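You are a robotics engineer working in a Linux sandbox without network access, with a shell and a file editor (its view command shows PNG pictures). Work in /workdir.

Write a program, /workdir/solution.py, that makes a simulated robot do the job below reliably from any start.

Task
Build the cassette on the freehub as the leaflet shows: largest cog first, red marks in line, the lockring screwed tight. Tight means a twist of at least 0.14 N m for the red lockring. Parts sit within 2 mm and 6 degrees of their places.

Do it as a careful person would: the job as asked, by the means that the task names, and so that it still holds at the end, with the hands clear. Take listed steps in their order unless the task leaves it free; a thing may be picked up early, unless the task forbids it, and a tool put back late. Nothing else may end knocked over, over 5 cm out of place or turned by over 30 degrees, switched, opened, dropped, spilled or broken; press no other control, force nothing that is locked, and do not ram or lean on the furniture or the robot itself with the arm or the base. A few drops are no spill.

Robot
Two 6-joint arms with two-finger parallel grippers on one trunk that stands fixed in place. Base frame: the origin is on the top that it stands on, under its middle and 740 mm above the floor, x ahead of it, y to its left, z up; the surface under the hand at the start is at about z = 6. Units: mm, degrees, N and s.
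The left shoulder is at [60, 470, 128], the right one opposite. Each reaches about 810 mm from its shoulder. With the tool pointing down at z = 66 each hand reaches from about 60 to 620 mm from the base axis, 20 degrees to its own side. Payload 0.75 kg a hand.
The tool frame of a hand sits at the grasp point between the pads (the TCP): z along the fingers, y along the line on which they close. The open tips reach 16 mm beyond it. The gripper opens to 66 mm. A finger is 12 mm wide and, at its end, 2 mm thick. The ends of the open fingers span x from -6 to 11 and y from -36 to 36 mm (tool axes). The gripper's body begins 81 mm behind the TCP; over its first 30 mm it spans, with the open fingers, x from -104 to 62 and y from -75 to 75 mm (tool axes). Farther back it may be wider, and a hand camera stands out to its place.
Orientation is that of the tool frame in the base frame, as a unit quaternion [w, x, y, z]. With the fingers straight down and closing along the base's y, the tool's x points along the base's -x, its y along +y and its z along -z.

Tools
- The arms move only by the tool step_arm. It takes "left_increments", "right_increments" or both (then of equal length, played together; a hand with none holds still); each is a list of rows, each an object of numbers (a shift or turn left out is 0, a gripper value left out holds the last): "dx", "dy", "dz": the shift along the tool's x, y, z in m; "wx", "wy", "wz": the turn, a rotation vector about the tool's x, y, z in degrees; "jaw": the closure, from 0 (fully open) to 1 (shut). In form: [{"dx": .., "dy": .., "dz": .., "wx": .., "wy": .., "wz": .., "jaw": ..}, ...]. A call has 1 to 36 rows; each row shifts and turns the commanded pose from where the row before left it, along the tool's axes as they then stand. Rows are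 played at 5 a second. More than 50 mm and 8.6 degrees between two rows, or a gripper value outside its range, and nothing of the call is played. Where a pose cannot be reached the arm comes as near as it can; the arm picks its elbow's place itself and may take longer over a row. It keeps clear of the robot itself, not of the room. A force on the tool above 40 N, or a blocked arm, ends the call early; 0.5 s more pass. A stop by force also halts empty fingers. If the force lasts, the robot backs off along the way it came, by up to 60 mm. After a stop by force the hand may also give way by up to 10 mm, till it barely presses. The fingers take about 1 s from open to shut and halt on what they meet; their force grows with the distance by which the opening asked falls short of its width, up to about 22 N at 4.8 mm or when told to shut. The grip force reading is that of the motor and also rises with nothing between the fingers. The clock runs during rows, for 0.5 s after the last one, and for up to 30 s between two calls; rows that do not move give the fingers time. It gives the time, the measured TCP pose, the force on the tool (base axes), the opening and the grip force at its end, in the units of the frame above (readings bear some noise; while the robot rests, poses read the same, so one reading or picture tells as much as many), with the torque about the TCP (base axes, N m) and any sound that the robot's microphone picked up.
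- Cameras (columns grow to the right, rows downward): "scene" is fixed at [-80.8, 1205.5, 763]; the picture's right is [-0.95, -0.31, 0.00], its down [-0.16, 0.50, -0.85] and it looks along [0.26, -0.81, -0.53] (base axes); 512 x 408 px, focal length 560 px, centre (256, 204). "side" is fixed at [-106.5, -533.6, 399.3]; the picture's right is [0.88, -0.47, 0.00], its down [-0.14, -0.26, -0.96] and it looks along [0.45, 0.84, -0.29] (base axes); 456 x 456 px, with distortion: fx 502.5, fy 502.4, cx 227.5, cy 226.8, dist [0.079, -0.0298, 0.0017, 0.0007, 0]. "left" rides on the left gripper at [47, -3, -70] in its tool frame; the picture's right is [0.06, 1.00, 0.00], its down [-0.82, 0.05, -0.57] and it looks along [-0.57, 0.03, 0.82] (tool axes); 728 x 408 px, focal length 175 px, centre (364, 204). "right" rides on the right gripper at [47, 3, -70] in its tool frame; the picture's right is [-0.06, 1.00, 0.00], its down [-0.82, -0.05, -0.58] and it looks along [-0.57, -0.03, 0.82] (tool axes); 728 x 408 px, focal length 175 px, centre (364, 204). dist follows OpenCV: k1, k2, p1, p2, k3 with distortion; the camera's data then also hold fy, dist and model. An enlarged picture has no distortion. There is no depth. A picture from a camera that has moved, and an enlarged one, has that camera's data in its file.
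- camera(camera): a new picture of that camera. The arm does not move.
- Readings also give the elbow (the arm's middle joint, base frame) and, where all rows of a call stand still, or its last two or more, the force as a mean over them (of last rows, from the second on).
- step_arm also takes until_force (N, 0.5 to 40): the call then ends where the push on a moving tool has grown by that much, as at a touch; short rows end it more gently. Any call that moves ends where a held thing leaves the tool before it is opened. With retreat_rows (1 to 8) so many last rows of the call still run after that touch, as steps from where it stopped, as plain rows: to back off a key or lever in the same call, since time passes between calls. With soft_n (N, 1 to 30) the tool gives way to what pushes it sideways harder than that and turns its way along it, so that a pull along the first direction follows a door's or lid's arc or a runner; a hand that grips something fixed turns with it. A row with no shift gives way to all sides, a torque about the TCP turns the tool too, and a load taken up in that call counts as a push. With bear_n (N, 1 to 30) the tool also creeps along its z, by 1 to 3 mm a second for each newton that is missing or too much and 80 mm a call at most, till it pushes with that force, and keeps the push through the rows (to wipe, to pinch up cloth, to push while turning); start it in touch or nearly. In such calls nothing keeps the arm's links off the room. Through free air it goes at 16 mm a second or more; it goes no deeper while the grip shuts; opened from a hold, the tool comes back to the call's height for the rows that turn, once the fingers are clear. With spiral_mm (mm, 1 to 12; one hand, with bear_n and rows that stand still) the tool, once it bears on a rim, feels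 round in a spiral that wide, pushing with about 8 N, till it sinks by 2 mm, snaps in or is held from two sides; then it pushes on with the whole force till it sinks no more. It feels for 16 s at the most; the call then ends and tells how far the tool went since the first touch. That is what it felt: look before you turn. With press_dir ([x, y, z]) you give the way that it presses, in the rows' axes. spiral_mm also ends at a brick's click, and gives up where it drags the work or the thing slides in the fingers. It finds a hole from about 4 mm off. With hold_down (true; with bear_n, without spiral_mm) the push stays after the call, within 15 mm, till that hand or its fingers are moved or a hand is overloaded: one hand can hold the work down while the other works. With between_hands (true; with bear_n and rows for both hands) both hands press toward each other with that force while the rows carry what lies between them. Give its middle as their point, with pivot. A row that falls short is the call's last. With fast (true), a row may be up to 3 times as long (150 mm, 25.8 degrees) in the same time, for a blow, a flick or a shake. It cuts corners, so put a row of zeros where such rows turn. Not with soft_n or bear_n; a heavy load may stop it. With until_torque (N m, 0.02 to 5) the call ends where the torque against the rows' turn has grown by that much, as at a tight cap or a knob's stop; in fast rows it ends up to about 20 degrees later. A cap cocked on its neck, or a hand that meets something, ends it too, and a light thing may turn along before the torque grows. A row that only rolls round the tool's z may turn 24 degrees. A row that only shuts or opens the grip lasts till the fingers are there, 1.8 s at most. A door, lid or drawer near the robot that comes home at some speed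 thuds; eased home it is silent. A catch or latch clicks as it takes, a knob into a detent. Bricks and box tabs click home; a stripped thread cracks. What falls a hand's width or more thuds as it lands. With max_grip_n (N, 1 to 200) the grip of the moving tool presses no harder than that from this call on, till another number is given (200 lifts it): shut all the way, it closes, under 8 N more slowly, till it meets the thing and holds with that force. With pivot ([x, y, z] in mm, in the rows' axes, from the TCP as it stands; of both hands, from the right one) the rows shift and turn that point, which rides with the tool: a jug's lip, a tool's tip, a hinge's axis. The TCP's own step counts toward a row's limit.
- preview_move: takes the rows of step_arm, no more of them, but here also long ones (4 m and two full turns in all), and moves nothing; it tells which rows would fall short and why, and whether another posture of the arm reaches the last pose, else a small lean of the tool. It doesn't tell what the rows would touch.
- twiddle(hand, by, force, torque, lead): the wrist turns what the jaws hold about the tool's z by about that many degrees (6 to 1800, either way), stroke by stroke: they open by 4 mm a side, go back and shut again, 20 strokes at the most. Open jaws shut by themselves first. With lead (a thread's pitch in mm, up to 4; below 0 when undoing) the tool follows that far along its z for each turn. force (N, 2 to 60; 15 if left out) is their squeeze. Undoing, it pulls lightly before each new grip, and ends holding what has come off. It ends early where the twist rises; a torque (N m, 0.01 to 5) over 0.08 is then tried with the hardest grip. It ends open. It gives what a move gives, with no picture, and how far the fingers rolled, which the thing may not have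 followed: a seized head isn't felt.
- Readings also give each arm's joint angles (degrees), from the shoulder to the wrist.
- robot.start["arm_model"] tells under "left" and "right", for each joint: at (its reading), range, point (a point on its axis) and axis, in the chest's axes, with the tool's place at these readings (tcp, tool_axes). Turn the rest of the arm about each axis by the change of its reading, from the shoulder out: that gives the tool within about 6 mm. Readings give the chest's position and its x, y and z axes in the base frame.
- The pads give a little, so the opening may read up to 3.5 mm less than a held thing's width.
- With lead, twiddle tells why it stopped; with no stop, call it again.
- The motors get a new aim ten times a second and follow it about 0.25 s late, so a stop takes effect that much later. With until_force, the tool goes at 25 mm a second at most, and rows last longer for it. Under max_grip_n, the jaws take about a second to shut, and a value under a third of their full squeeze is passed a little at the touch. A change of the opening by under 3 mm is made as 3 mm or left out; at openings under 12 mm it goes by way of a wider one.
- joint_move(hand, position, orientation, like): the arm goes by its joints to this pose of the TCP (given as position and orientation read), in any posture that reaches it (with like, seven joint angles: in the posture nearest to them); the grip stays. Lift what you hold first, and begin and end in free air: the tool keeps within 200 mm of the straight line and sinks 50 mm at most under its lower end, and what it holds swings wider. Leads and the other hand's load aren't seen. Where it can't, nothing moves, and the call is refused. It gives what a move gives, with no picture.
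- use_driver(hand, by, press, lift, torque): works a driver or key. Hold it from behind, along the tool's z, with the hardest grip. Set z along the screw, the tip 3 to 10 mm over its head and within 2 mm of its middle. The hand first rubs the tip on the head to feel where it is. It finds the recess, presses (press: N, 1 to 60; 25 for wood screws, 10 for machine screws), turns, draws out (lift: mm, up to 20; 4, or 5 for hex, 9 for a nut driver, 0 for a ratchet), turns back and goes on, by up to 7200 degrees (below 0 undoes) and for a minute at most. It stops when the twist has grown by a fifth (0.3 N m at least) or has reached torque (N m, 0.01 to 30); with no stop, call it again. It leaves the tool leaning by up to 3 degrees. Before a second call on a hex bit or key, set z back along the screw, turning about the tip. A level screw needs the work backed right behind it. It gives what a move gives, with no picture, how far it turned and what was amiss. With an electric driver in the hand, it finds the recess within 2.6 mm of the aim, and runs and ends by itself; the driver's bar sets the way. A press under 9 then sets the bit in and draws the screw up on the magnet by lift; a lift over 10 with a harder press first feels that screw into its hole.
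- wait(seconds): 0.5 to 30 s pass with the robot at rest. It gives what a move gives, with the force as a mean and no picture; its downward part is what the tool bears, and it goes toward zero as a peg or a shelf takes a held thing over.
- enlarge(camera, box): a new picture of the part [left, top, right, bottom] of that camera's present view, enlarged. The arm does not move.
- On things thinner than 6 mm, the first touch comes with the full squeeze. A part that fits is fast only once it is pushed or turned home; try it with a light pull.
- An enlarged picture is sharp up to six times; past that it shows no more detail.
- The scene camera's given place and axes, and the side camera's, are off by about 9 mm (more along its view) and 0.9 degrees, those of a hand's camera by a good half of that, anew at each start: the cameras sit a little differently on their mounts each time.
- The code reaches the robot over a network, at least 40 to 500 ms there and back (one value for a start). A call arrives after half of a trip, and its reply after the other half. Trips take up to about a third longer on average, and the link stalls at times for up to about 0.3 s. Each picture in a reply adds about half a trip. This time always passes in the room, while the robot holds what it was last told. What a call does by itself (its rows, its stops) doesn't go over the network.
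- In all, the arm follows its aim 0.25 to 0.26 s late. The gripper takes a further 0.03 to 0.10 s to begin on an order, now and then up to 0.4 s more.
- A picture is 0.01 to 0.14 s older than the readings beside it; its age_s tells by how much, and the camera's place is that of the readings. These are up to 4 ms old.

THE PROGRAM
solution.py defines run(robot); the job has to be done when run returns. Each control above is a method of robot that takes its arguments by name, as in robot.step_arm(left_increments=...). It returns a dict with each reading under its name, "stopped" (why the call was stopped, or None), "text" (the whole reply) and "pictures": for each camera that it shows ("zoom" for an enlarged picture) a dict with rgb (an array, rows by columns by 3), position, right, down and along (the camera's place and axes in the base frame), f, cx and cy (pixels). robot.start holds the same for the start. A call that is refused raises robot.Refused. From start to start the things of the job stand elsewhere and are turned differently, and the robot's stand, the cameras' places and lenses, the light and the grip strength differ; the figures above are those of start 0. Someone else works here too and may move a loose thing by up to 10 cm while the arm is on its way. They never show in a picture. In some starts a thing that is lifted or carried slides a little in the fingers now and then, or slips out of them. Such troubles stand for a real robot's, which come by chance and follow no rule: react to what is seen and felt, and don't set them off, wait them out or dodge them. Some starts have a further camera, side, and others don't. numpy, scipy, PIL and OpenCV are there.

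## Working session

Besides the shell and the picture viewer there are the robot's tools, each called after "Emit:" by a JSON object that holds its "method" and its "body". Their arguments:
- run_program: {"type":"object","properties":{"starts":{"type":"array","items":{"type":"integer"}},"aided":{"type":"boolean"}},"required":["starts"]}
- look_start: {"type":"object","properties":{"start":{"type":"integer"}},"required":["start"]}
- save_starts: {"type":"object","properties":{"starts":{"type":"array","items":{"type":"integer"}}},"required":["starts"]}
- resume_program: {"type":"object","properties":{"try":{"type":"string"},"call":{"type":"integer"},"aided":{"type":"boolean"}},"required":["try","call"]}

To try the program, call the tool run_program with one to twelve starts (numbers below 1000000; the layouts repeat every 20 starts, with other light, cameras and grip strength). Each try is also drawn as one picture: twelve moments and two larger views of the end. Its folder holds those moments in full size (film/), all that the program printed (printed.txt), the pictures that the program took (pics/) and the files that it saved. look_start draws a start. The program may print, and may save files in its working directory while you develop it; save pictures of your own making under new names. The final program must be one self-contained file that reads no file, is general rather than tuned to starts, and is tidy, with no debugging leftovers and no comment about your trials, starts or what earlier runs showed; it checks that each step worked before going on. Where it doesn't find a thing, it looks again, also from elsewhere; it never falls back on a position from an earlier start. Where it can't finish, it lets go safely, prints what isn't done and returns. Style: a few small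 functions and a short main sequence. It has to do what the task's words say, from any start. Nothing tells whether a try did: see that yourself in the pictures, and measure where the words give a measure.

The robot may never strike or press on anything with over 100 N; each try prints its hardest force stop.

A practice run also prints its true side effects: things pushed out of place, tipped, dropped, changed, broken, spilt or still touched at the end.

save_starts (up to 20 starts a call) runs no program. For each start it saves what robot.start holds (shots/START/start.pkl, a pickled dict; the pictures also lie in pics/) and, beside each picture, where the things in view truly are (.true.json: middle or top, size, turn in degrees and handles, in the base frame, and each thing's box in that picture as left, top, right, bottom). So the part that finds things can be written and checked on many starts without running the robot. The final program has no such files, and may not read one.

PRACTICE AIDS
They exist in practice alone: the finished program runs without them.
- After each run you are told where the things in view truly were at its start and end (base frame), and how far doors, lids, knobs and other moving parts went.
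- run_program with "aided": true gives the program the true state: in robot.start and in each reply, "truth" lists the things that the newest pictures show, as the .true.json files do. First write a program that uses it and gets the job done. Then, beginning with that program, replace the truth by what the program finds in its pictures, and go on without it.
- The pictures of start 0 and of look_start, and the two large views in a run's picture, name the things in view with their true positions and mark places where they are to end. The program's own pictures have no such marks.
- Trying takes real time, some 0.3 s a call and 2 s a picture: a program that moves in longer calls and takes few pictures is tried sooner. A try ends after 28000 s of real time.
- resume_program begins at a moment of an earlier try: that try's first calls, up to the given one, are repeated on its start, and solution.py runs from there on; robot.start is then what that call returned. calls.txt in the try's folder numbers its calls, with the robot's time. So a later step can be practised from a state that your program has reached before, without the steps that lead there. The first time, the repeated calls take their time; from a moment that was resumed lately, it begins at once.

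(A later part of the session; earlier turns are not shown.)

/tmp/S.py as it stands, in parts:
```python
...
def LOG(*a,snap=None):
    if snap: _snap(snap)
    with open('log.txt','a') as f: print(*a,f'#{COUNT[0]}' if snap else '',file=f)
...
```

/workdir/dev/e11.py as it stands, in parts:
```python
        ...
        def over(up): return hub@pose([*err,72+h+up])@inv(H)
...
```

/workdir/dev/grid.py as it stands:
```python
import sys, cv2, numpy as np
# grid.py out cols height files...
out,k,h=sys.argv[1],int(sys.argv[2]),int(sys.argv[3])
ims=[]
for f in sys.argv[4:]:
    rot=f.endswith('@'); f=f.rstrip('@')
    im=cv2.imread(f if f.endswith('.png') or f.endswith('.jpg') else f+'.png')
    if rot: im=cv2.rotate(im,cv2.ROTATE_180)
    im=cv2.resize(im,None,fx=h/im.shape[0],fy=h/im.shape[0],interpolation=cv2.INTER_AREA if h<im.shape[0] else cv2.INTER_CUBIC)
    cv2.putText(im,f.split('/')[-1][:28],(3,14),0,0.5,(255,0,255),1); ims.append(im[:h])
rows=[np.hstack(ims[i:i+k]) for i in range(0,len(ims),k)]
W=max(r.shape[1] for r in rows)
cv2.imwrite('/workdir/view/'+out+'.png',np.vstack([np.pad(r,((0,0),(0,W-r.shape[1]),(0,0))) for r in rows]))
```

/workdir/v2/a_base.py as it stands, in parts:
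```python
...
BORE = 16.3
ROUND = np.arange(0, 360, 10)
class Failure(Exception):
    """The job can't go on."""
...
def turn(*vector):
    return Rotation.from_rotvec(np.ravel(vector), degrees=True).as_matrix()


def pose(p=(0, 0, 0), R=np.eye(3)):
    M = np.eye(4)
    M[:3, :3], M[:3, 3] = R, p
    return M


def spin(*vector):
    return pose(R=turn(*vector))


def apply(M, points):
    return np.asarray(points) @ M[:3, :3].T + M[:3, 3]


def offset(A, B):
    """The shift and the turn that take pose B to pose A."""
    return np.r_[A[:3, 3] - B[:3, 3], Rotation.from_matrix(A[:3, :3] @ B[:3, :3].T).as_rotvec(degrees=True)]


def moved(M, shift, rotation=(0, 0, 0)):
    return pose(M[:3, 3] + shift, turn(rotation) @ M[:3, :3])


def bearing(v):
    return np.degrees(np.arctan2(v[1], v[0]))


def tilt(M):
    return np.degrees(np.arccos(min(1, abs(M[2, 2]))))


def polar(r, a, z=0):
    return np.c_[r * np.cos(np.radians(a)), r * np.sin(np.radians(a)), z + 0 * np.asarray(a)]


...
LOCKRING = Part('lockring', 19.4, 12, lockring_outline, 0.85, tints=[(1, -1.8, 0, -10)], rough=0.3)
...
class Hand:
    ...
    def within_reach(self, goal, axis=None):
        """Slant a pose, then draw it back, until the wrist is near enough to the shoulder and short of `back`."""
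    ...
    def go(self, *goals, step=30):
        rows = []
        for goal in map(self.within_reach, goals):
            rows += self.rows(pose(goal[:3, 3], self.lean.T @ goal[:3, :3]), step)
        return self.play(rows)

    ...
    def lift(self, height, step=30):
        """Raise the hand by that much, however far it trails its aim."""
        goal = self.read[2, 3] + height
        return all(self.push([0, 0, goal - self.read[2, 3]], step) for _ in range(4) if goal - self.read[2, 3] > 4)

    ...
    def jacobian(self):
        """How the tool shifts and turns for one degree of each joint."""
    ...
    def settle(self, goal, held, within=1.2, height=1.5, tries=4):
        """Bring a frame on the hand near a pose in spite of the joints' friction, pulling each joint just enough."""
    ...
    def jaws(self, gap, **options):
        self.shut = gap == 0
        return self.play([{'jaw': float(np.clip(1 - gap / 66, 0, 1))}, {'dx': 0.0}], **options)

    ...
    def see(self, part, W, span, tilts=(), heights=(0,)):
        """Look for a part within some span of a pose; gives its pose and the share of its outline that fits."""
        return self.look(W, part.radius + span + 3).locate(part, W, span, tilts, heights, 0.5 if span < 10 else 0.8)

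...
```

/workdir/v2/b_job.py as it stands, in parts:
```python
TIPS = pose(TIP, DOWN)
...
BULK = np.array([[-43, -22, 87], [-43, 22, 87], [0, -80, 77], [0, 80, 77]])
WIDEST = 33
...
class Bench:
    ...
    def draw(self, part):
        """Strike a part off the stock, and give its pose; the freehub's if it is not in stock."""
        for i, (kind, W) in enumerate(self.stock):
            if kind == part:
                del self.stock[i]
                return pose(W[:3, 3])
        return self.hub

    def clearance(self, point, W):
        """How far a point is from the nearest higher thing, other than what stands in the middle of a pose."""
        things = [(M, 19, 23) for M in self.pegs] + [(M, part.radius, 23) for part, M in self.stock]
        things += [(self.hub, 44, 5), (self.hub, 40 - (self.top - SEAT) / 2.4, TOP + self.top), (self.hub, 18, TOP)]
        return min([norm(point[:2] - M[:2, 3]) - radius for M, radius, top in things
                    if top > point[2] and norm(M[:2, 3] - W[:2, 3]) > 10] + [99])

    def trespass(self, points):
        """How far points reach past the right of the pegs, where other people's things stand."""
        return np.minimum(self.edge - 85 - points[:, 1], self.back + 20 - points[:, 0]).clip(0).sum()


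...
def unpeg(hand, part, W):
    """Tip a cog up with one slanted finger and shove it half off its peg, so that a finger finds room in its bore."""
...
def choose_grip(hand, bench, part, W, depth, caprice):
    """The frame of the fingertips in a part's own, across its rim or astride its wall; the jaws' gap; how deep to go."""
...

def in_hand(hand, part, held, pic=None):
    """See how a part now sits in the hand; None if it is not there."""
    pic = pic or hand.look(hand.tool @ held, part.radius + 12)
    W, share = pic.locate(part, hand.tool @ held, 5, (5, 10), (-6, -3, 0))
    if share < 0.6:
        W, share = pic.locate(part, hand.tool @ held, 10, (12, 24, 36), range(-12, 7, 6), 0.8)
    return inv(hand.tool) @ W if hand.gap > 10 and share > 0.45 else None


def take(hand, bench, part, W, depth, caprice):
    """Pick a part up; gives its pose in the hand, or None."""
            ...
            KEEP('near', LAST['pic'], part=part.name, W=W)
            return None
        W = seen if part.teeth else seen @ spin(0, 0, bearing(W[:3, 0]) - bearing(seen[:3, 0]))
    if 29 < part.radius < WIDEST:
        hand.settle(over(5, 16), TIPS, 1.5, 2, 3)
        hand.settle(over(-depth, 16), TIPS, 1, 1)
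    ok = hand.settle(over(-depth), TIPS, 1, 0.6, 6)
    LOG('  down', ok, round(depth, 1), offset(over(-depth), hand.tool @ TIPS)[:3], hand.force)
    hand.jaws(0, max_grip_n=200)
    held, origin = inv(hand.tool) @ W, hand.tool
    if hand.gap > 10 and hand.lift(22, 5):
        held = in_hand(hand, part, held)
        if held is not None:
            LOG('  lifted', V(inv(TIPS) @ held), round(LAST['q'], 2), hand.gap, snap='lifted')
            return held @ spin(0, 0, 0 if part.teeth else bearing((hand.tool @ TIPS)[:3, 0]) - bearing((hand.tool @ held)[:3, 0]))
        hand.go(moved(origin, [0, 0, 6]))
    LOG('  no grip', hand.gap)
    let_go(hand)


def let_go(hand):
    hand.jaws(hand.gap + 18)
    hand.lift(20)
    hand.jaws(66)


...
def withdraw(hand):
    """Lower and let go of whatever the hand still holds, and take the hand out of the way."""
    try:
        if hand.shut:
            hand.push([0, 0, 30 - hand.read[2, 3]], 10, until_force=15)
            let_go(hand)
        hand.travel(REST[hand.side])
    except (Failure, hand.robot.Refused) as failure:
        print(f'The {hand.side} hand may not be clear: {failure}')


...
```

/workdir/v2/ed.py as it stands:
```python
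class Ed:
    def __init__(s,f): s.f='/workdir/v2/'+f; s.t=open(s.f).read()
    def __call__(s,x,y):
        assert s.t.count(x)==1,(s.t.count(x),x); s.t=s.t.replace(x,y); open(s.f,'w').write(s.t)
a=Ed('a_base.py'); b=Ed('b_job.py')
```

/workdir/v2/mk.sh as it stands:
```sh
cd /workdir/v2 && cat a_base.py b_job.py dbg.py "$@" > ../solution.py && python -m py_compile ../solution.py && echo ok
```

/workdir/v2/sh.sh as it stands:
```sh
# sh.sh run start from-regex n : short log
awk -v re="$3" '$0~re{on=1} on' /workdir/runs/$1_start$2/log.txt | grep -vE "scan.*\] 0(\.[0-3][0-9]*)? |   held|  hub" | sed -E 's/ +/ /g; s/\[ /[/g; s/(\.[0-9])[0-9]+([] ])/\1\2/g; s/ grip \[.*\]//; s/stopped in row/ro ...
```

```bash
cd /workdir/v2 && python - <<'E'
from ed import *
# settle: tolerance grows with the tries
a("""        for _ in range(tries):
            miss, J = offset(goal, self.tool @ held), self.jacobian()
            if norm(miss[:2]) < within and abs(miss[2]) < height and norm(miss[3:]) < 1.2:
""","""        for k in range(tries):
            miss, J = offset(goal, self.tool @ held), self.jacobian()
            if max(norm(miss[:2]) / within, abs(miss[2]) / height, norm(miss[3:]) / 1.2) < max(1, k / 4):
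""")
# stock order
b("self.stock.sort(key=lambda entry: -norm(entry[1][:3, 3] - hand.shoulder))","self.stock.sort(key=lambda entry: entry[1][:2, 3] @ [1, -0.3])")
b("""        self.back, self.edge, self.depot = np.inf, -np.inf, None
""","""        self.back, self.edge, self.depot, self.missed = np.inf, -np.inf, None, []
""")
# depot
b("""    bench.depot = pose([min(peg[0, 3] for peg in bench.pegs) - 90, W[1, 3], W[2, 3] - 22], turn(0, 0, 70))
""","""    x = min(peg[0, 3] for peg in bench.pegs) - 85
    bench.depot = pose([x, max(W[1, 3], np.sqrt(max(0, MAST ** 2 - x ** 2))), W[2, 3] - 22], turn(0, 0, 75))
""")
b("WIDEST = 33\n","MAST = 140\nWIDEST = 33\n")
b("take(right, bench, part, W, 7, 6)","take(right, bench, part, W, 7)")
# unpeg from the higher side
b('''    face, across = TIPS @ pose([0, 33, 8]), turn(0, 0, bearing(W[:3, 3] - hand.shoulder))
    beside = lambda inward, up: pose(W[:3, 3], across) @ pose([0, part.radius + 4 - inward, up - 2], turn(-20, 0, 0))
''','''    across = turn(0, 0, bearing(W[:3, 3] - hand.shoulder))
    side = -1 if W[:3, 2] @ across[:, 1] > 0.15 else 1
    face = TIPS @ pose([0, 33 * side, 8])
    beside = lambda inward, up: pose(W[:3, 3], across) @ pose([0, side * (part.radius + 4 - inward), up - 2], turn(-20 * side, 0, 0))
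''')
b("""    seen, share = hand.see(part, W, 9, (), (-4, 0, 4))
    W = seen if share > 0.7 and tilt(seen) < 4 else W
""","""    seen, share = hand.see(part, W, 9, (), (-4, 0, 4))
    W = seen if share > 0.7 else W
""")
b("""    hand.lift(20)
    hand.jaws(66)
    return W


def finger_ends""","""    hand.lift(20)
    hand.jaws(66)
    return pose(W[:3, 3], across) @ pose([0, -23 * side, -2], turn(20 * side, 0, 0))


def finger_ends""")
b("""        peg = min(range(len(bench.pegs)), key=lambda i: norm(bench.pegs[i] - pose(near[:3, 3])))
        if part.radius > WIDEST and norm((bench.pegs[peg] - near)[:2, 3]) < (25 if tilt(near) < 4 else 14):
            bench.pegs[peg] = pose(unpeg(left, part, near if tilt(near) < 4 else bench.pegs[peg])[:3, 3])
            near = bench.pegs[peg] @ spin(0, 0, bearing(near[:3, 3] - left.shoulder)) @ pose([0, -23, -2], turn(20, 0, 0))
            continue
        depth = 4.5 if part.radius > WIDEST else np.clip(part.height - bench.top, 3, 8)
        held = take(left, bench, part, near, depth, 6 * attempt)
""","""        peg = min(bench.pegs, key=lambda peg: norm((peg - near)[:2, 3]))
        if part.radius > WIDEST and norm((peg - near)[:2, 3]) < (25 if tilt(near) < 9 else 14):
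            peg[:3, 3] = near[:3, 3] if tilt(near) < 9 else peg[:3, 3]
            near = unpeg(left, part, near)
            continue
        depth = 4.5 if part.radius > WIDEST else np.clip(part.height - bench.top, 3, 8 if part is LOCKRING else 6.5)
        held = take(left, bench, part, near, depth)
""")
# grips
b("def choose_grip(hand, bench, part, W, depth, caprice):","def choose_grip(hand, bench, part, W, depth):")
b("""part.radius - BORE + 8) if wide else (0, 2 * part.radius + 12)
""","""part.radius - BORE + 8) if wide else (0, min(66, 2 * part.radius + 20))
    propped = wide and any(norm((W - peg)[:2, 3]) < 35 for peg in bench.pegs)
""")
b("""            options.append((cost + caprice * np.random.rand(), inv(W) @ tips, gap, deep))
""","""            cost += 8 * propped * max(0, (G - W)[2, 3])
            cost += sum(30 * np.exp(-norm(offset(tips, M) / [15, 15, 15, 60, 60, 25]) ** 2) for M in bench.missed)
            options.append((cost, inv(W) @ tips, gap, deep))
""")
b("def take(hand, bench, part, W, depth, caprice):","def take(hand, bench, part, W, depth):")
b("choose_grip(hand, bench, part, W, depth, caprice)","choose_grip(hand, bench, part, W, depth)")
b("(5, 3, (), (0,))):","(7, 3, (), (0,))):")
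b("snap='near' if up == 5","snap='near' if up == 7")
b("hand.settle(over(5, 16), TIPS, 1.5, 2, 3)","hand.settle(over(6, 16), TIPS, 1.5, 2, 3)")
b("ok = hand.settle(over(-depth), TIPS, 1, 0.6, 6)","ok = hand.settle(over(-depth), TIPS, 1, 0.7, 11)")
b("""    LOG('  no grip', hand.gap)
""","""    LOG('  no grip', hand.gap)
    bench.missed.append(W @ grip)
""")
b("""    near, hung = bench.draw(part), None
""","""    near, hung, bench.missed = bench.draw(part), None, []
""")
E
grep -n "pegs.append\|stock.append" b_job.py; cd ..; sh v2/sh.sh 045 36 "lockring" 30 2>/dev/null | head -5; grep -n -A14 "^lockring 0" runs/045_start36/log.txt | cut -c1-170; grep -n -B1 -A5 "no grip" runs/045_start31/log.txt | cut -c1-170 | head -40
```

```text
39:                        self.stock.append((part, W))
40:                        self.pegs.append(W)
lockring 0 1909.0 1125 
 scan [546.8 -55.3 4.8 -1.1 -0.4 0. ] 0.9 #133
 found [545.7 -59.2 6.8 0.1 -1.0 0. ] 0.8 #134
 near [544.6 -58.6 8.3 0.6 -0.1 0.0] 0.8 
 near [543.8 -58.7 8.6 0.6 -1.1 -0. ] 0.8 #135
327:lockring 0 1909.0 1125 
328-  scan [350.87 357.72  21.94  -0.23   0.15  -0.  ] 0 #115
329-  scan [296.9   95.74   9.83  10.88 -12.64   0.41] 0 #116
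330-  scan [307.68 155.11  24.09 -23.46 -15.34   1.97] 0 #117
331-  scan [287.12 222.31   3.08   0.67  -0.37   0.  ] 0 #118
332-  scan [285.99 222.63  10.59 -15.49 -25.43  -0.19] 0 #119
333-  scan [275.76 233.71  18.55  27.05  18.42   2.17] 0 #120
334-  scan [557.46 204.     3.79  -1.     3.2    0.01] 0 #121
335-  scan [365.59  94.96  13.01   9.93 -10.     0.47] 0 #122
336-  scan [354.89 461.8   22.45  -0.02  -0.31   0.  ] 0 #123
337-  scan [355.51 351.08   7.68   1.85  29.75  -0.5 ] 0 #124
338-  scan [250.08 353.28  23.54  -0.38  -2.49  -0.  ] 0 #125
339-  scan [249.03 351.03   8.36  -0.69  30.01   0.18] 0 #126
340-  scan [ 332.42 -158.24    3.1    -0.98   -0.08   -0.  ] 0 #127
341-  scan [ 332.71 -157.84    7.45    8.82    8.29   -0.47] 0 #128
94-   STOP left stopped in row 5 (left hand): the force on the tool passed its limit at 40 N (the readings are from after the stop); the commanded pose is now the measure
95:  no grip 37.1 
96-spacer 1 619.3 282 
97-  found [289.88 -41.7   22.73   0.03   0.38   0.  ] 0 #31
98-  scan [254.4  -66.19   4.88  -0.67   0.91   0.  ] 0.99 #32
99-  found [254.55 -63.28   7.3    0.14   0.87  -0.01] 1.01 #33
100-  near [254.5  -63.25   7.18   0.3    0.89  -0.01] 0.88 grip [ -0.     0.     0.    -1.03  -6.82 -19.99] 
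--
102-  down False 3.4 [ -0.41   0.31 -16.21] [ 0.8 -1.8  0.9] 
103:  no grip 0.0 
104-spacer 2 659.6 303 
105-  found [254.57 -63.48   7.33   0.11   1.01  -0.01] 1.0 #35
106-  near [254.45 -63.2    7.1    0.4    0.82  -0.01] 0.92 grip [  0.    -0.     0.    -0.98  -6.95 -19.99] 
107-  near [255.01 -63.45   6.94   0.3    0.8   -0.01] 0.92 grip [  0.    -0.     0.    -0.98  -6.95 -19.99] #36
108-  down False 3.4 [ -0.76   0.61 -16.68] [-5.9 17.8 -1.2] 
109:  no grip 0.0 
110-spacer 3 691.4 322 
111-  found [254.63 -63.63   7.3    0.32   0.96  -0.01] 1.02 #37
112-  near [254.77 -63.41   7.14   0.47   0.85  -0.01] 0.88 grip [  0.     0.     0.    -1.37  -7.93 -19.97] 
113-  near [254.98 -63.23   6.98   0.47   0.85  -0.01] 0.84 grip [  0.     0.     0.    -1.37  -7.93 -19.97] #38
114-  down False 3.3 [ -0.39   0.9  -16.41] [-5.6 14.8 -1.4] 
115:  no grip 0.0 
116-spacer 4 722.2 340 
117-  found [254.88 -63.43   7.02   0.23   0.6   -0.01] 0.98 #39
118-  near [254.76 -63.24   7.15   0.34   0.77  -0.  ] 0.87 grip [  0.     0.     0.    -1.64  -6.51 -29.97] 
119-  near [254.9  -63.29   7.08   0.11   0.72  -0.01] 0.87 grip [  0.     0.     0.    -1.64  -6.51 -29.97] #40
120-   STOP left stopped in row 2 (left hand): the force on the tool passed its limit at 40 N (the readings are from after the stop); the commanded pose is now the measur
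121-  down False 3.3 [ -1.06   0.76 -19.99] [-2.2  6.7 -0.6] 
122:  no grip 0.0 
123-spacer 5 751.9 357 
124-  found [254.51 -63.49   7.2    0.     0.82  -0.01] 0.99 #41
125-  near [254.95 -63.1    7.31   0.4    0.91  -0.01] 0.9 grip [ -0.     0.     0.    -0.91  -6.75 -19.99] 
126-  near [254.86 -63.25   7.53   0.36   0.9   -0.01] 0.85 grip [ -0.     0.     0.    -0.91  -6.75 -19.99] #42
127-   STOP left stopped in row 2 (left hand): the force on the tool passed its limit at 40 N (the readings are from after the stop); the commanded pose is now the measur
```

```bash
cd /workdir && sed -n 127,134p runs/045_start31/log.txt | cut -c1-170; grep "stock spacer" runs/045_start31/log.txt | cut -c1-50; python dev/grid.py g 3 300 runs/045_start31/033_*.jpg runs/045_start31/036_*.jpg runs/045_start31/044_*.jpg
```

```text
   STOP left stopped in row 2 (left hand): the force on the tool passed its limit at 40 N (the readings are from after the stop); the commanded pose is now the measured o
  down False 3.3 [ 3.48  2.32 -2.95] [ 0.1 -2.1  0.2] 
  lifted [ 2.59  0.11 -0.15  0.84  6.18 20.04] 0.99 40.2 #43
   held [ 2.58  0.13 -0.05 -0.2   6.24 -0.13] 1.1 #44
   hub [305.51 212.94  71.47  -0.08  -0.19   2.13] 0.7 miss [ 0.79  0.04 14.12 -0.92  0.21  0.43] 378 
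   held [ 2.53  0.11 -0.02 -0.18  6.25 -0.13] 0.86 
   hub [305.72 213.11  71.34  -0.08  -0.14   2.16] 0.75 miss [-0.72  0.33  1.28  0.06 -0.03 -0.  ] 382 #45
   held [ 2.51  0.13  0.04 -0.22  6.14 -0.12] 0.86 
 stock spacer [364.62  97.09  20.34  -0.02  -0.16 
 stock spacer [366.53  25.8   19.78  -0.18  -0.32 
 stock spacer [293.85  95.43  20.02   0.13  -0.16 
 stock spacer [220.56  96.8   19.33   0.03   0.4  
 stock spacer [222.28  26.    19.35   0.16   0.35 
 stock spacer [361.   -41.31  20.72   0.8    0.68 
 stock spacer [290.09 -42.44  21.31   1.06  -0.13 
 stock spacer [218.25 -40.24  19.99   1.22   1.16 
```

View /workdir/view/g.png

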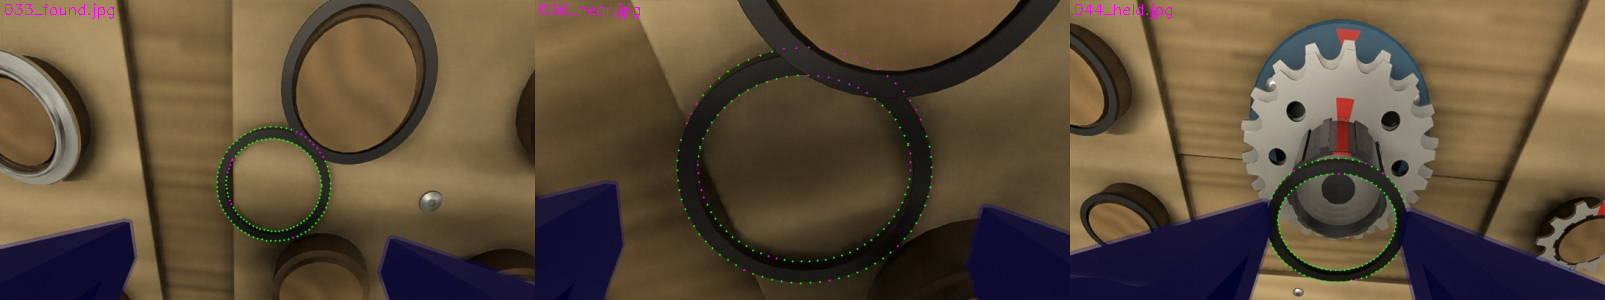

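```bash
cd /workdir/v2 && python - <<'E'
import re
t=open('b_job.py').read()
i=t.index('def finger_ends'); j=t.index('def in_hand')
t=t[:i]+'''def finger_corners(gap):
    """The corners of both fingers, from the middle between their ends: four at the ends, and the rest higher up."""
    corners = [(-5, 1, 0), (5, 1, 0), (-8, 1, 15), (11, 1, 15), (-8, 8, 15), (11, 8, 15)]
    return np.array([[x, side * (gap / 2 + y), z] for x, y, z in corners for side in (1, -1)])


def choose_grip(hand, bench, part, W, depth):
    """The frame of the fingertips in a part's own, across its rim or astride its wall; the jaws' gap; how deep to go."""
    wide, wall = part.radius > WIDEST, (BORE + part.radius - 1) / 2
    kinds = [(y, part.radius - BORE + 8) for y in (wall, -wall)] if wide else [(0, 2 * part.radius + g) for g in (20, 10)]
    propped = wide and any(norm((W - peg)[:2, 3]) < 35 for peg in bench.pegs)
    floor = apply(W, polar(part.radius, ROUND, -part.height))[:, 2].min()
    options = []
    for way in range(-110, 111, 10):
        for middle, gap in kinds:
            G, gap = W @ spin(0, 0, way) @ pose([0, middle, 0]), min(gap, 66)
            heading, slope = bearing(G[:3, 0]), np.degrees(np.arcsin(G[2, 1]))
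            upright = pose(G[:3, 3], turn(0, 0, heading) @ turn(slope - np.clip(slope, -12, 12), 0, 0))
            wanted = moved(G if wide and tilt(W) < 32 else upright, [0, 0, 30]) @ inv(TIPS)
            reached = hand.within_reach(wanted, -wanted[:3, 1])
            if norm((reached - wanted)[:3, 3]) > 8 or abs(heading) > 110:
                continue
            tips = pose(G[:3, 3], (reached @ TIPS)[:3, :3])
            corners = apply(tips, finger_corners(gap))
            room = corners[:, 2].min() - floor if floor < 12 else 99
            deep = min(depth, room + 1)
            cost = (abs(heading) + abs(way) * bool(part.teeth)) / 4 + 2 * tilt(inv(W) @ tips) - gap / 2
            cost += 8 * max(0, depth + 3 - room) + 8 * propped * max(0, (G - W)[2, 3]) + 3 * abs(slope) * (not wide)
            cost += sum(2 * max(0, 6 - bench.clearance(corner - [0, 0, deep], W)) for corner in corners)
            cost += 2 * bench.trespass(apply(tips, BULK)) + 5 * max(0, tilt(tips) - 40)
            cost += sum(30 * np.exp(-norm(offset(tips, M) / [15, 15, 15, 60, 60, 25]) ** 2) for M in bench.missed)
            options.append((cost, inv(W) @ tips, gap, deep))
    if not options:
        raise Failure(f'the {part.name} lies out of reach')
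    return min(options, key=lambda option: option[0])[1:]


'''+t[j:]
open('b_job.py','w').write(t)
from ed import *
b("""    hand.jaws(0, max_grip_n=200)
    held, origin = inv(hand.tool) @ W, hand.tool
    if hand.gap > 10 and hand.lift(22, 5):
""","""    if norm((over(-depth) - hand.tool @ TIPS)[:3, 3]) < 4 + len(bench.missed):
        hand.jaws(0, max_grip_n=200)
    held, origin = inv(hand.tool) @ W, hand.tool
    if hand.shut and hand.gap > 10 and hand.lift(22, 5):
""")
b("""    bench.missed.append(W @ grip)
    let_go(hand)
""","""    bench.missed.append(W @ grip)
    let_go(hand)
""")
b("""    hand.jaws(hand.gap + 18)
    hand.lift(20)
""","""    if hand.shut:
        hand.jaws(hand.gap + 18)
    hand.lift(20)
""")
E
cd .. && sh v2/mk.sh
```

```text
ok
```

Emit:
{"method": "run_program", "body": {"starts": [40,41,42,43,44,45,46,47,48,49]}}

```text
start 40: the program ran to its end; ended at 2369 s after 1502 calls; force stops 0; side effects: none; picture: runs/047_start40/film.png
truly, at the start (base frame, mm): gold base shim middle [295.0, 30.0, 21.0], turned -90.0 degrees; nineteen-tooth cog middle [245.0, 355.0, 21.0], turned -98.0 degrees; black cog spacer middle [225.0, 100.0, 21.0], turned -90.0 degrees; eighteen-tooth cog middle [455.0, 145.0, 21.0], turned -91.0 degrees; black cog spacer middle [225.0, 30.0, 21.0], turned -90.0 degrees; seventeen-tooth cog middle [350.0, 465.0, 21.0], turned -84.0 degrees; black cog spacer middle [225.0, -40.0, 21.0], turned -90.0 degrees; sixteen-tooth cog middle [455.0, 355.0, 21.0], turned -94.0 degrees; black cog spacer middle [295.0, 100.0, 21.0], turned -90.0 degrees; fifteen-tooth cog middle [455.0, 45.0, 21.0], turned -87.0 degrees; black cog spacer middle [295.0, -40.0, 21.0], turned -90.0 degrees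; fourteen-tooth cog middle [455.0, 465.0, 21.0], turned -97.0 degrees; black cog spacer middle [365.0, 100.0, 21.0], turned -90.0 degrees; thirteen-tooth cog middle [245.0, 465.0, 21.0], turned -90.0 degrees; black cog spacer middle [365.0, 30.0, 21.0], turned -90.0 degrees; twelve-tooth cog middle [350.0, 355.0, 21.0], turned -83.0 degrees
truly, at the end (base frame, mm): gold base shim middle [310.0, 215.0, 35.0], turned -100.0 degrees; nineteen-tooth cog middle [310.0, 215.0, 37.0], turned -90.0 degrees; black cog spacer middle [310.0, 215.0, 39.0], turned -91.0 degrees; eighteen-tooth cog middle [310.0, 215.0, 41.0], turned -90.0 degrees; black cog spacer middle [310.0, 215.0, 43.0], turned -96.0 degrees; seventeen-tooth cog middle [310.0, 215.0, 45.0], turned -90.0 degrees; black cog spacer middle [310.0, 215.0, 47.0], turned -96.0 degrees; sixteen-tooth cog middle [310.0, 215.0, 49.0], turned -90.0 degrees; black cog spacer middle [310.0, 215.0, 51.0], turned -93.0 degrees; fifteen-tooth cog middle [310.0, 215.0, 53.0], turned -90.0 degrees; black cog spacer middle [310.0, 215.0, 55.0], turned -76.0 degrees; fourteen-tooth cog middle [310.0, 215.0, 57.0], turned -90.0 degrees; black cog spacer middle [310.0, 215.0, 59.0], turned -90.0 degrees; thirteen-tooth cog middle [310.0, 215.0, 61.0], turned -90.0 degrees; black cog spacer middle [310.0, 215.0, 63.0], turned -91.0 degrees; twelve-tooth cog middle [310.0, 215.0, 66.0], turned -91.0 degrees

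start 41: the program ran to its end; ended at 3616 s after 2006 calls; force stops 0; side effects: none; picture: runs/047_start41/film.png
truly, at the start (base frame, mm): gold base shim middle [295.0, -20.0, 21.0], turned -90.0 degrees; nineteen-tooth cog middle [245.0, 305.0, 21.0], turned -98.0 degrees; black cog spacer middle [225.0, 50.0, 21.0], turned -90.0 degrees; eighteen-tooth cog middle [455.0, 95.0, 21.0], turned -91.0 degrees; black cog spacer middle [225.0, -20.0, 21.0], turned -90.0 degrees; seventeen-tooth cog middle [350.0, 415.0, 21.0], turned -84.0 degrees; black cog spacer middle [225.0, -90.0, 21.0], turned -90.0 degrees; sixteen-tooth cog middle [455.0, 305.0, 21.0], turned -94.0 degrees; black cog spacer middle [295.0, 50.0, 21.0], turned -90.0 degrees; fifteen-tooth cog middle [455.0, -5.0, 21.0], turned -87.0 degrees; black cog spacer middle [295.0, -90.0, 21.0], turned -90.0 degrees; fourteen-tooth cog middle [455.0, 415.0, 21.0], turned -97.0 degrees; black cog spacer middle [365.0, 50.0, 21.0], turned -90.0 degrees; thirteen-tooth cog middle [245.0, 415.0, 21.0], turned -90.0 degrees; black cog spacer middle [365.0, -20.0, 21.0], turned -90.0 degrees; twelve-tooth cog middle [350.0, 305.0, 21.0], turned -83.0 degrees
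truly, at the end (base frame, mm): gold base shim middle [310.0, 165.0, 35.0], turned -93.0 degrees; nineteen-tooth cog middle [310.0, 165.0, 37.0], turned -90.0 degrees; black cog spacer middle [310.0, 165.0, 39.0], turned -92.0 degrees; eighteen-tooth cog middle [310.0, 165.0, 41.0], turned -90.0 degrees; black cog spacer middle [310.0, 165.0, 43.0], turned -96.0 degrees; seventeen-tooth cog middle [310.0, 165.0, 45.0], turned -90.0 degrees; black cog spacer middle [310.0, 165.0, 47.0], turned -5.0 degrees; sixteen-tooth cog middle [310.0, 165.0, 49.0], turned -90.0 degrees; black cog spacer middle [310.0, 165.0, 51.0], turned -90.0 degrees; fifteen-tooth cog middle [310.0, 165.0, 53.0], turned -91.0 degrees; black cog spacer middle [310.0, 165.0, 55.0], turned -51.0 degrees; fourteen-tooth cog middle [310.0, 165.0, 57.0], turned -90.0 degrees; black cog spacer middle [310.0, 165.0, 59.0], turned -92.0 degrees; thirteen-tooth cog middle [310.0, 165.0, 61.0], turned -90.0 degrees; black cog spacer middle [310.0, 165.0, 63.0], turned -70.0 degrees; twelve-tooth cog middle [310.0, 165.0, 66.0], turned -90.0 degrees
The cassette is not finished: the lockring is not in sight.

start 42: the program ran to its end; ended at 2615 s after 1575 calls; force stops 0; side effects: none; picture: runs/047_start42/film.png
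truly, at the start (base frame, mm): gold base shim middle [295.0, 30.0, 21.0], turned -90.0 degrees; nineteen-tooth cog middle [245.0, 355.0, 21.0], turned -98.0 degrees; black cog spacer middle [225.0, 100.0, 21.0], turned -90.0 degrees; eighteen-tooth cog middle [455.0, 145.0, 21.0], turned -91.0 degrees; black cog spacer middle [225.0, 30.0, 21.0], turned -90.0 degrees; seventeen-tooth cog middle [350.0, 465.0, 21.0], turned -84.0 degrees; black cog spacer middle [225.0, -40.0, 21.0], turned -90.0 degrees; sixteen-tooth cog middle [455.0, 355.0, 21.0], turned -94.0 degrees; black cog spacer middle [295.0, 100.0, 21.0], turned -90.0 degrees; fifteen-tooth cog middle [455.0, 45.0, 21.0], turned -87.0 degrees; black cog spacer middle [295.0, -40.0, 21.0], turned -90.0 degrees; fourteen-tooth cog middle [455.0, 465.0, 21.0], turned -97.0 degrees; black cog spacer middle [365.0, 100.0, 21.0], turned -90.0 degrees; thirteen-tooth cog middle [245.0, 465.0, 21.0], turned -90.0 degrees; black cog spacer middle [365.0, 30.0, 21.0], turned -90.0 degrees; twelve-tooth cog middle [350.0, 355.0, 21.0], turned -83.0 degrees
truly, at the end (base frame, mm): gold base shim middle [310.0, 215.0, 35.0], turned -95.0 degrees; nineteen-tooth cog middle [310.0, 215.0, 37.0], turned -89.0 degrees; black cog spacer middle [310.0, 215.0, 39.0], turned -93.0 degrees; eighteen-tooth cog middle [310.0, 215.0, 41.0], turned -90.0 degrees; black cog spacer middle [310.0, 215.0, 43.0], turned -95.0 degrees; seventeen-tooth cog middle [310.0, 215.0, 45.0], turned -90.0 degrees; black cog spacer middle [310.0, 215.0, 47.0], turned -92.0 degrees; sixteen-tooth cog middle [310.0, 215.0, 49.0], turned -90.0 degrees; black cog spacer middle [310.0, 215.0, 51.0], turned -91.0 degrees; fifteen-tooth cog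 middle [310.0, 215.0, 53.0], turned -90.0 degrees; black cog spacer middle [310.0, 215.0, 55.0], turned -92.0 degrees; fourteen-tooth cog middle [310.0, 215.0, 57.0], turned -90.0 degrees; black cog spacer middle [311.0, 215.0, 59.0], turned -94.0 degrees; thirteen-tooth cog middle [310.0, 215.0, 61.0], turned -90.0 degrees; black cog spacer middle [310.0, 215.0, 63.0], turned -91.0 degrees; twelve-tooth cog middle [310.0, 215.0, 66.0], turned -90.0 degrees

start 43: the program ran to its end; ended at 2858 s after 1750 calls; force stops 0; side effects: none; picture: runs/047_start43/film.png
truly, at the start (base frame, mm): gold base shim middle [295.0, -20.0, 21.0], turned -90.0 degrees; nineteen-tooth cog middle [245.0, 305.0, 21.0], turned -98.0 degrees; black cog spacer middle [225.0, 50.0, 21.0], turned -90.0 degrees; eighteen-tooth cog middle [455.0, 95.0, 21.0], turned -91.0 degrees; black cog spacer middle [225.0, -20.0, 21.0], turned -90.0 degrees; seventeen-tooth cog middle [350.0, 415.0, 21.0], turned -84.0 degrees; black cog spacer middle [225.0, -90.0, 21.0], turned -90.0 degrees; sixteen-tooth cog middle [455.0, 305.0, 21.0], turned -94.0 degrees; black cog spacer middle [295.0, 50.0, 21.0], turned -90.0 degrees; fifteen-tooth cog middle [455.0, -5.0, 21.0], turned -87.0 degrees; black cog spacer middle [295.0, -90.0, 21.0], turned -90.0 degrees; fourteen-tooth cog middle [455.0, 415.0, 21.0], turned -97.0 degrees; black cog spacer middle [365.0, 50.0, 21.0], turned -90.0 degrees; thirteen-tooth cog middle [245.0, 415.0, 21.0], turned -90.0 degrees; black cog spacer middle [365.0, -20.0, 21.0], turned -90.0 degrees; twelve-tooth cog middle [350.0, 305.0, 21.0], turned -83.0 degrees
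truly, at the end (base frame, mm): gold base shim middle [310.0, 165.0, 35.0], turned -95.0 degrees; nineteen-tooth cog middle [310.0, 165.0, 37.0], turned -90.0 degrees; black cog spacer middle [310.0, 165.0, 39.0], turned -94.0 degrees; eighteen-tooth cog middle [310.0, 165.0, 41.0], turned -90.0 degrees; black cog spacer middle [310.0, 165.0, 43.0], turned -92.0 degrees; seventeen-tooth cog middle [310.0, 165.0, 45.0], turned -90.0 degrees; black cog spacer middle [310.0, 165.0, 47.0], turned -51.0 degrees; sixteen-tooth cog middle [310.0, 165.0, 49.0], turned -90.0 degrees; black cog spacer middle [310.0, 165.0, 51.0], turned -90.0 degrees; fifteen-tooth cog middle [310.0, 165.0, 53.0], turned -90.0 degrees; black cog spacer middle [310.0, 165.0, 55.0], turned -57.0 degrees; fourteen-tooth cog middle [310.0, 165.0, 57.0], turned -90.0 degrees; black cog spacer middle [310.0, 165.0, 59.0], turned -90.0 degrees; thirteen-tooth cog middle [310.0, 165.0, 61.0], turned -90.0 degrees; black cog spacer middle [310.0, 165.0, 63.0], turned -77.0 degrees; twelve-tooth cog middle [310.0, 165.0, 66.0], turned -90.0 degrees

start 44: the program ran to its end; ended at 2853 s after 1450 calls; force stops 0; side effects: none; picture: runs/047_start44/film.png
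truly, at the start (base frame, mm): gold base shim middle [295.0, 30.0, 21.0], turned -90.0 degrees; nineteen-tooth cog middle [245.0, 355.0, 21.0], turned -98.0 degrees; black cog spacer middle [225.0, 100.0, 21.0], turned -90.0 degrees; eighteen-tooth cog middle [455.0, 145.0, 21.0], turned -91.0 degrees; black cog spacer middle [225.0, 30.0, 21.0], turned -90.0 degrees; seventeen-tooth cog middle [350.0, 465.0, 21.0], turned -84.0 degrees; black cog spacer middle [225.0, -40.0, 21.0], turned -90.0 degrees; sixteen-tooth cog middle [455.0, 355.0, 21.0], turned -94.0 degrees; black cog spacer middle [295.0, 100.0, 21.0], turned -90.0 degrees; fifteen-tooth cog middle [455.0, 45.0, 21.0], turned -87.0 degrees; black cog spacer middle [295.0, -40.0, 21.0], turned -90.0 degrees; fourteen-tooth cog middle [455.0, 465.0, 21.0], turned -97.0 degrees; black cog spacer middle [365.0, 100.0, 21.0], turned -90.0 degrees; thirteen-tooth cog middle [245.0, 465.0, 21.0], turned -90.0 degrees; black cog spacer middle [365.0, 30.0, 21.0], turned -90.0 degrees; twelve-tooth cog middle [350.0, 355.0, 21.0], turned -83.0 degrees
truly, at the end (base frame, mm): gold base shim middle [310.0, 215.0, 35.0], turned -94.0 degrees; nineteen-tooth cog middle [310.0, 215.0, 37.0], turned -90.0 degrees; black cog spacer middle [310.0, 215.0, 39.0], turned -94.0 degrees; eighteen-tooth cog middle [310.0, 215.0, 41.0], turned -91.0 degrees; black cog spacer middle [311.0, 215.0, 43.0], turned -96.0 degrees; seventeen-tooth cog middle [310.0, 215.0, 45.0], turned -90.0 degrees; black cog spacer middle [310.0, 215.0, 47.0], turned -92.0 degrees; sixteen-tooth cog middle [310.0, 215.0, 49.0], turned -90.0 degrees; black cog spacer middle [310.0, 215.0, 51.0], turned -91.0 degrees; fifteen-tooth cog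 middle [310.0, 215.0, 53.0], turned -90.0 degrees; black cog spacer middle [310.0, 215.0, 55.0], turned -79.0 degrees; fourteen-tooth cog middle [310.0, 215.0, 57.0], turned -90.0 degrees; black cog spacer middle [310.0, 215.0, 59.0], turned -92.0 degrees; thirteen-tooth cog middle [310.0, 215.0, 61.0], turned -90.0 degrees; black cog spacer middle [310.0, 215.0, 63.0], turned -90.0 degrees; twelve-tooth cog middle [310.0, 215.0, 66.0], turned -90.0 degrees

start 45: the program ran to its end; ended at 2591 s after 1562 calls; force stops 0; side effects: none; picture: runs/047_start45/film.png
truly, at the start (base frame, mm): gold base shim middle [295.0, 30.0, 21.0], turned -90.0 degrees; nineteen-tooth cog middle [245.0, 355.0, 21.0], turned -98.0 degrees; black cog spacer middle [225.0, 100.0, 21.0], turned -90.0 degrees; eighteen-tooth cog middle [455.0, 145.0, 21.0], turned -91.0 degrees; black cog spacer middle [225.0, 30.0, 21.0], turned -90.0 degrees; seventeen-tooth cog middle [350.0, 465.0, 21.0], turned -84.0 degrees; black cog spacer middle [225.0, -40.0, 21.0], turned -90.0 degrees; sixteen-tooth cog middle [455.0, 355.0, 21.0], turned -94.0 degrees; black cog spacer middle [295.0, 100.0, 21.0], turned -90.0 degrees; fifteen-tooth cog middle [455.0, 45.0, 21.0], turned -87.0 degrees; black cog spacer middle [295.0, -40.0, 21.0], turned -90.0 degrees; fourteen-tooth cog middle [455.0, 465.0, 21.0], turned -97.0 degrees; black cog spacer middle [365.0, 100.0, 21.0], turned -90.0 degrees; thirteen-tooth cog middle [245.0, 465.0, 21.0], turned -90.0 degrees; black cog spacer middle [365.0, 30.0, 21.0], turned -90.0 degrees; twelve-tooth cog middle [350.0, 355.0, 21.0], turned -83.0 degrees
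truly, at the end (base frame, mm): gold base shim middle [310.0, 215.0, 35.0], turned -95.0 degrees; nineteen-tooth cog middle [310.0, 215.0, 37.0], turned -90.0 degrees; black cog spacer middle [310.0, 215.0, 39.0], turned -96.0 degrees; eighteen-tooth cog middle [310.0, 215.0, 41.0], turned -90.0 degrees; black cog spacer middle [310.0, 215.0, 43.0], turned -97.0 degrees; seventeen-tooth cog middle [310.0, 215.0, 45.0], turned -90.0 degrees; black cog spacer middle [310.0, 215.0, 47.0], turned -99.0 degrees; sixteen-tooth cog middle [310.0, 215.0, 49.0], turned -90.0 degrees; black cog spacer middle [310.0, 215.0, 51.0], turned -92.0 degrees; fifteen-tooth cog middle [310.0, 215.0, 53.0], turned -90.0 degrees; black cog spacer middle [310.0, 215.0, 55.0], turned -72.0 degrees; fourteen-tooth cog middle [310.0, 215.0, 57.0], turned -90.0 degrees; black cog spacer middle [310.0, 215.0, 59.0], turned -91.0 degrees; thirteen-tooth cog middle [310.0, 215.0, 61.0], turned -90.0 degrees; black cog spacer middle [310.0, 215.0, 63.0], turned -90.0 degrees; twelve-tooth cog middle [310.0, 215.0, 66.0], turned -90.0 degrees

start 46: the program ran to its end; ended at 2540 s after 1634 calls; force stops 0; side effects: none; picture: runs/047_start46/film.png
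truly, at the start (base frame, mm): gold base shim middle [295.0, 30.0, 21.0], turned -90.0 degrees; nineteen-tooth cog middle [245.0, 355.0, 21.0], turned -98.0 degrees; black cog spacer middle [225.0, 100.0, 21.0], turned -90.0 degrees; eighteen-tooth cog middle [455.0, 145.0, 21.0], turned -91.0 degrees; black cog spacer middle [225.0, 30.0, 21.0], turned -90.0 degrees; seventeen-tooth cog middle [350.0, 465.0, 21.0], turned -84.0 degrees; black cog spacer middle [225.0, -40.0, 21.0], turned -90.0 degrees; sixteen-tooth cog middle [455.0, 355.0, 21.0], turned -94.0 degrees; black cog spacer middle [295.0, 100.0, 21.0], turned -90.0 degrees; fifteen-tooth cog middle [455.0, 45.0, 21.0], turned -87.0 degrees; black cog spacer middle [295.0, -40.0, 21.0], turned -90.0 degrees; fourteen-tooth cog middle [455.0, 465.0, 21.0], turned -97.0 degrees; black cog spacer middle [365.0, 100.0, 21.0], turned -90.0 degrees; thirteen-tooth cog middle [245.0, 465.0, 21.0], turned -90.0 degrees; black cog spacer middle [365.0, 30.0, 21.0], turned -90.0 degrees; twelve-tooth cog middle [350.0, 355.0, 21.0], turned -83.0 degrees
truly, at the end (base frame, mm): gold base shim middle [310.0, 215.0, 35.0], turned -94.0 degrees; nineteen-tooth cog middle [310.0, 215.0, 37.0], turned -90.0 degrees; black cog spacer middle [310.0, 215.0, 39.0], turned -92.0 degrees; eighteen-tooth cog middle [310.0, 215.0, 41.0], turned -90.0 degrees; black cog spacer middle [310.0, 215.0, 43.0], turned -103.0 degrees; seventeen-tooth cog middle [310.0, 215.0, 45.0], turned -90.0 degrees; black cog spacer middle [311.0, 215.0, 47.0], turned -93.0 degrees; sixteen-tooth cog middle [310.0, 215.0, 49.0], turned -89.0 degrees; black cog spacer middle [310.0, 215.0, 51.0], turned -89.0 degrees; fifteen-tooth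 cog middle [310.0, 215.0, 53.0], turned -90.0 degrees; black cog spacer middle [310.0, 215.0, 55.0], turned -76.0 degrees; fourteen-tooth cog middle [310.0, 215.0, 57.0], turned -90.0 degrees; black cog spacer middle [310.0, 215.0, 59.0], turned -91.0 degrees; thirteen-tooth cog middle [310.0, 215.0, 61.0], turned -90.0 degrees; black cog spacer middle [310.0, 215.0, 63.0], turned -91.0 degrees; twelve-tooth cog middle [310.0, 215.0, 66.0], turned -90.0 degrees

start 47: the program ran to its end; ended at 2471 s after 1492 calls; force stops 0; side effects: none; picture: runs/047_start47/film.png
truly, at the start (base frame, mm): gold base shim middle [295.0, 30.0, 21.0], turned -90.0 degrees; nineteen-tooth cog middle [245.0, 355.0, 21.0], turned -98.0 degrees; black cog spacer middle [225.0, 100.0, 21.0], turned -90.0 degrees; eighteen-tooth cog middle [455.0, 145.0, 21.0], turned -91.0 degrees; black cog spacer middle [225.0, 30.0, 21.0], turned -90.0 degrees; seventeen-tooth cog middle [350.0, 465.0, 21.0], turned -84.0 degrees; black cog spacer middle [225.0, -40.0, 21.0], turned -90.0 degrees; sixteen-tooth cog middle [455.0, 355.0, 21.0], turned -94.0 degrees; black cog spacer middle [295.0, 100.0, 21.0], turned -90.0 degrees; fifteen-tooth cog middle [455.0, 45.0, 21.0], turned -87.0 degrees; black cog spacer middle [295.0, -40.0, 21.0], turned -90.0 degrees; fourteen-tooth cog middle [455.0, 465.0, 21.0], turned -97.0 degrees; black cog spacer middle [365.0, 100.0, 21.0], turned -90.0 degrees; thirteen-tooth cog middle [245.0, 465.0, 21.0], turned -90.0 degrees; black cog spacer middle [365.0, 30.0, 21.0], turned -90.0 degrees; twelve-tooth cog middle [350.0, 355.0, 21.0], turned -83.0 degrees
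truly, at the end (base frame, mm): gold base shim middle [310.0, 215.0, 35.0], turned -96.0 degrees; nineteen-tooth cog middle [310.0, 215.0, 37.0], turned -90.0 degrees; black cog spacer middle [310.0, 215.0, 39.0], turned -92.0 degrees; eighteen-tooth cog middle [310.0, 215.0, 41.0], turned -90.0 degrees; black cog spacer middle [310.0, 215.0, 43.0], turned -93.0 degrees; seventeen-tooth cog middle [310.0, 215.0, 45.0], turned -90.0 degrees; black cog spacer middle [310.0, 215.0, 47.0], turned -93.0 degrees; sixteen-tooth cog middle [310.0, 215.0, 49.0], turned -90.0 degrees; black cog spacer middle [310.0, 215.0, 51.0], turned -102.0 degrees; fifteen-tooth cog middle [310.0, 215.0, 53.0], turned -90.0 degrees; black cog spacer middle [310.0, 215.0, 55.0], turned -75.0 degrees; fourteen-tooth cog middle [310.0, 215.0, 57.0], turned -90.0 degrees; black cog spacer middle [310.0, 215.0, 59.0], turned -92.0 degrees; thirteen-tooth cog middle [310.0, 215.0, 61.0], turned -90.0 degrees; black cog spacer middle [310.0, 215.0, 63.0], turned -90.0 degrees; twelve-tooth cog middle [310.0, 215.0, 66.0], turned -89.0 degrees

start 48: the program ran to its end; ended at 1768 s after 1196 calls; force stops 0; side effects: none; picture: runs/047_start48/film.png
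truly, at the start (base frame, mm): gold base shim middle [245.0, 30.0, 21.0], turned -90.0 degrees; nineteen-tooth cog middle [195.0, 355.0, 21.0], turned -98.0 degrees; black cog spacer middle [175.0, 100.0, 21.0], turned -90.0 degrees; eighteen-tooth cog middle [405.0, 145.0, 21.0], turned -91.0 degrees; black cog spacer middle [175.0, 30.0, 21.0], turned -90.0 degrees; seventeen-tooth cog middle [300.0, 465.0, 21.0], turned -84.0 degrees; black cog spacer middle [175.0, -40.0, 21.0], turned -90.0 degrees; sixteen-tooth cog middle [405.0, 355.0, 21.0], turned -94.0 degrees; black cog spacer middle [245.0, 100.0, 21.0], turned -90.0 degrees; fifteen-tooth cog middle [405.0, 45.0, 21.0], turned -87.0 degrees; black cog spacer middle [245.0, -40.0, 21.0], turned -90.0 degrees; fourteen-tooth cog middle [405.0, 465.0, 21.0], turned -97.0 degrees; black cog spacer middle [315.0, 100.0, 21.0], turned -90.0 degrees; thirteen-tooth cog middle [195.0, 465.0, 21.0], turned -90.0 degrees; black cog spacer middle [315.0, 30.0, 21.0], turned -90.0 degrees; twelve-tooth cog middle [300.0, 355.0, 21.0], turned -83.0 degrees
truly, at the end (base frame, mm): gold base shim middle [260.0, 215.0, 35.0], turned -95.0 degrees; nineteen-tooth cog middle [260.0, 215.0, 37.0], turned -90.0 degrees; black cog spacer middle [260.0, 215.0, 39.0], turned -94.0 degrees; eighteen-tooth cog middle [260.0, 215.0, 41.0], turned -89.0 degrees; black cog spacer middle [260.0, 215.0, 43.0], turned -93.0 degrees; seventeen-tooth cog middle [260.0, 215.0, 45.0], turned -90.0 degrees; black cog spacer middle [260.0, 215.0, 47.0], turned -93.0 degrees; sixteen-tooth cog middle [260.0, 215.0, 49.0], turned -90.0 degrees; black cog spacer middle [260.0, 215.0, 51.0], turned -95.0 degrees; fifteen-tooth cog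 middle [260.0, 215.0, 53.0], turned -90.0 degrees; black cog spacer middle [260.0, 215.0, 55.0], turned -91.0 degrees; fourteen-tooth cog middle [260.0, 215.0, 57.0], turned -90.0 degrees; black cog spacer middle [261.0, 215.0, 59.0], turned -92.0 degrees; thirteen-tooth cog middle [202.0, 411.0, 7.0], turned -83.0 degrees; black cog spacer middle [315.0, 30.0, 21.0], turned -90.0 degrees; twelve-tooth cog middle [300.0, 355.0, 21.0], turned -83.0 degrees
The cassette is not finished: the 13-tooth cog does not go on.

start 49: the program ran to its end; ended at 2393 s after 1421 calls; force stops 0; side effects: none; picture: runs/047_start49/film.png
truly, at the start (base frame, mm): gold base shim middle [295.0, 30.0, 21.0], turned -90.0 degrees; nineteen-tooth cog middle [245.0, 355.0, 21.0], turned -98.0 degrees; black cog spacer middle [225.0, 100.0, 21.0], turned -90.0 degrees; eighteen-tooth cog middle [455.0, 145.0, 21.0], turned -91.0 degrees; black cog spacer middle [225.0, 30.0, 21.0], turned -90.0 degrees; seventeen-tooth cog middle [350.0, 465.0, 21.0], turned -84.0 degrees; black cog spacer middle [225.0, -40.0, 21.0], turned -90.0 degrees; sixteen-tooth cog middle [455.0, 355.0, 21.0], turned -94.0 degrees; black cog spacer middle [295.0, 100.0, 21.0], turned -90.0 degrees; fifteen-tooth cog middle [455.0, 45.0, 21.0], turned -87.0 degrees; black cog spacer middle [295.0, -40.0, 21.0], turned -90.0 degrees; fourteen-tooth cog middle [455.0, 465.0, 21.0], turned -97.0 degrees; black cog spacer middle [365.0, 100.0, 21.0], turned -90.0 degrees; thirteen-tooth cog middle [245.0, 465.0, 21.0], turned -90.0 degrees; black cog spacer middle [365.0, 30.0, 21.0], turned -90.0 degrees; twelve-tooth cog middle [350.0, 355.0, 21.0], turned -83.0 degrees
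truly, at the end (base frame, mm): gold base shim middle [310.0, 215.0, 35.0], turned -88.0 degrees; nineteen-tooth cog middle [310.0, 215.0, 37.0], turned -90.0 degrees; black cog spacer middle [310.0, 215.0, 39.0], turned -91.0 degrees; eighteen-tooth cog middle [310.0, 215.0, 41.0], turned -90.0 degrees; black cog spacer middle [310.0, 215.0, 43.0], turned -93.0 degrees; seventeen-tooth cog middle [310.0, 215.0, 45.0], turned -90.0 degrees; black cog spacer middle [310.0, 215.0, 47.0], turned -92.0 degrees; sixteen-tooth cog middle [310.0, 215.0, 49.0], turned -90.0 degrees; black cog spacer middle [310.0, 215.0, 51.0], turned -94.0 degrees; fifteen-tooth cog middle [310.0, 215.0, 53.0], turned -91.0 degrees; black cog spacer middle [310.0, 215.0, 55.0], turned -92.0 degrees; fourteen-tooth cog middle [310.0, 215.0, 57.0], turned -90.0 degrees; black cog spacer middle [310.0, 215.0, 59.0], turned -89.0 degrees; thirteen-tooth cog middle [310.0, 215.0, 61.0], turned -90.0 degrees; black cog spacer middle [310.0, 215.0, 63.0], turned -90.0 degrees; twelve-tooth cog middle [310.0, 215.0, 66.0], turned -90.0 degrees
```

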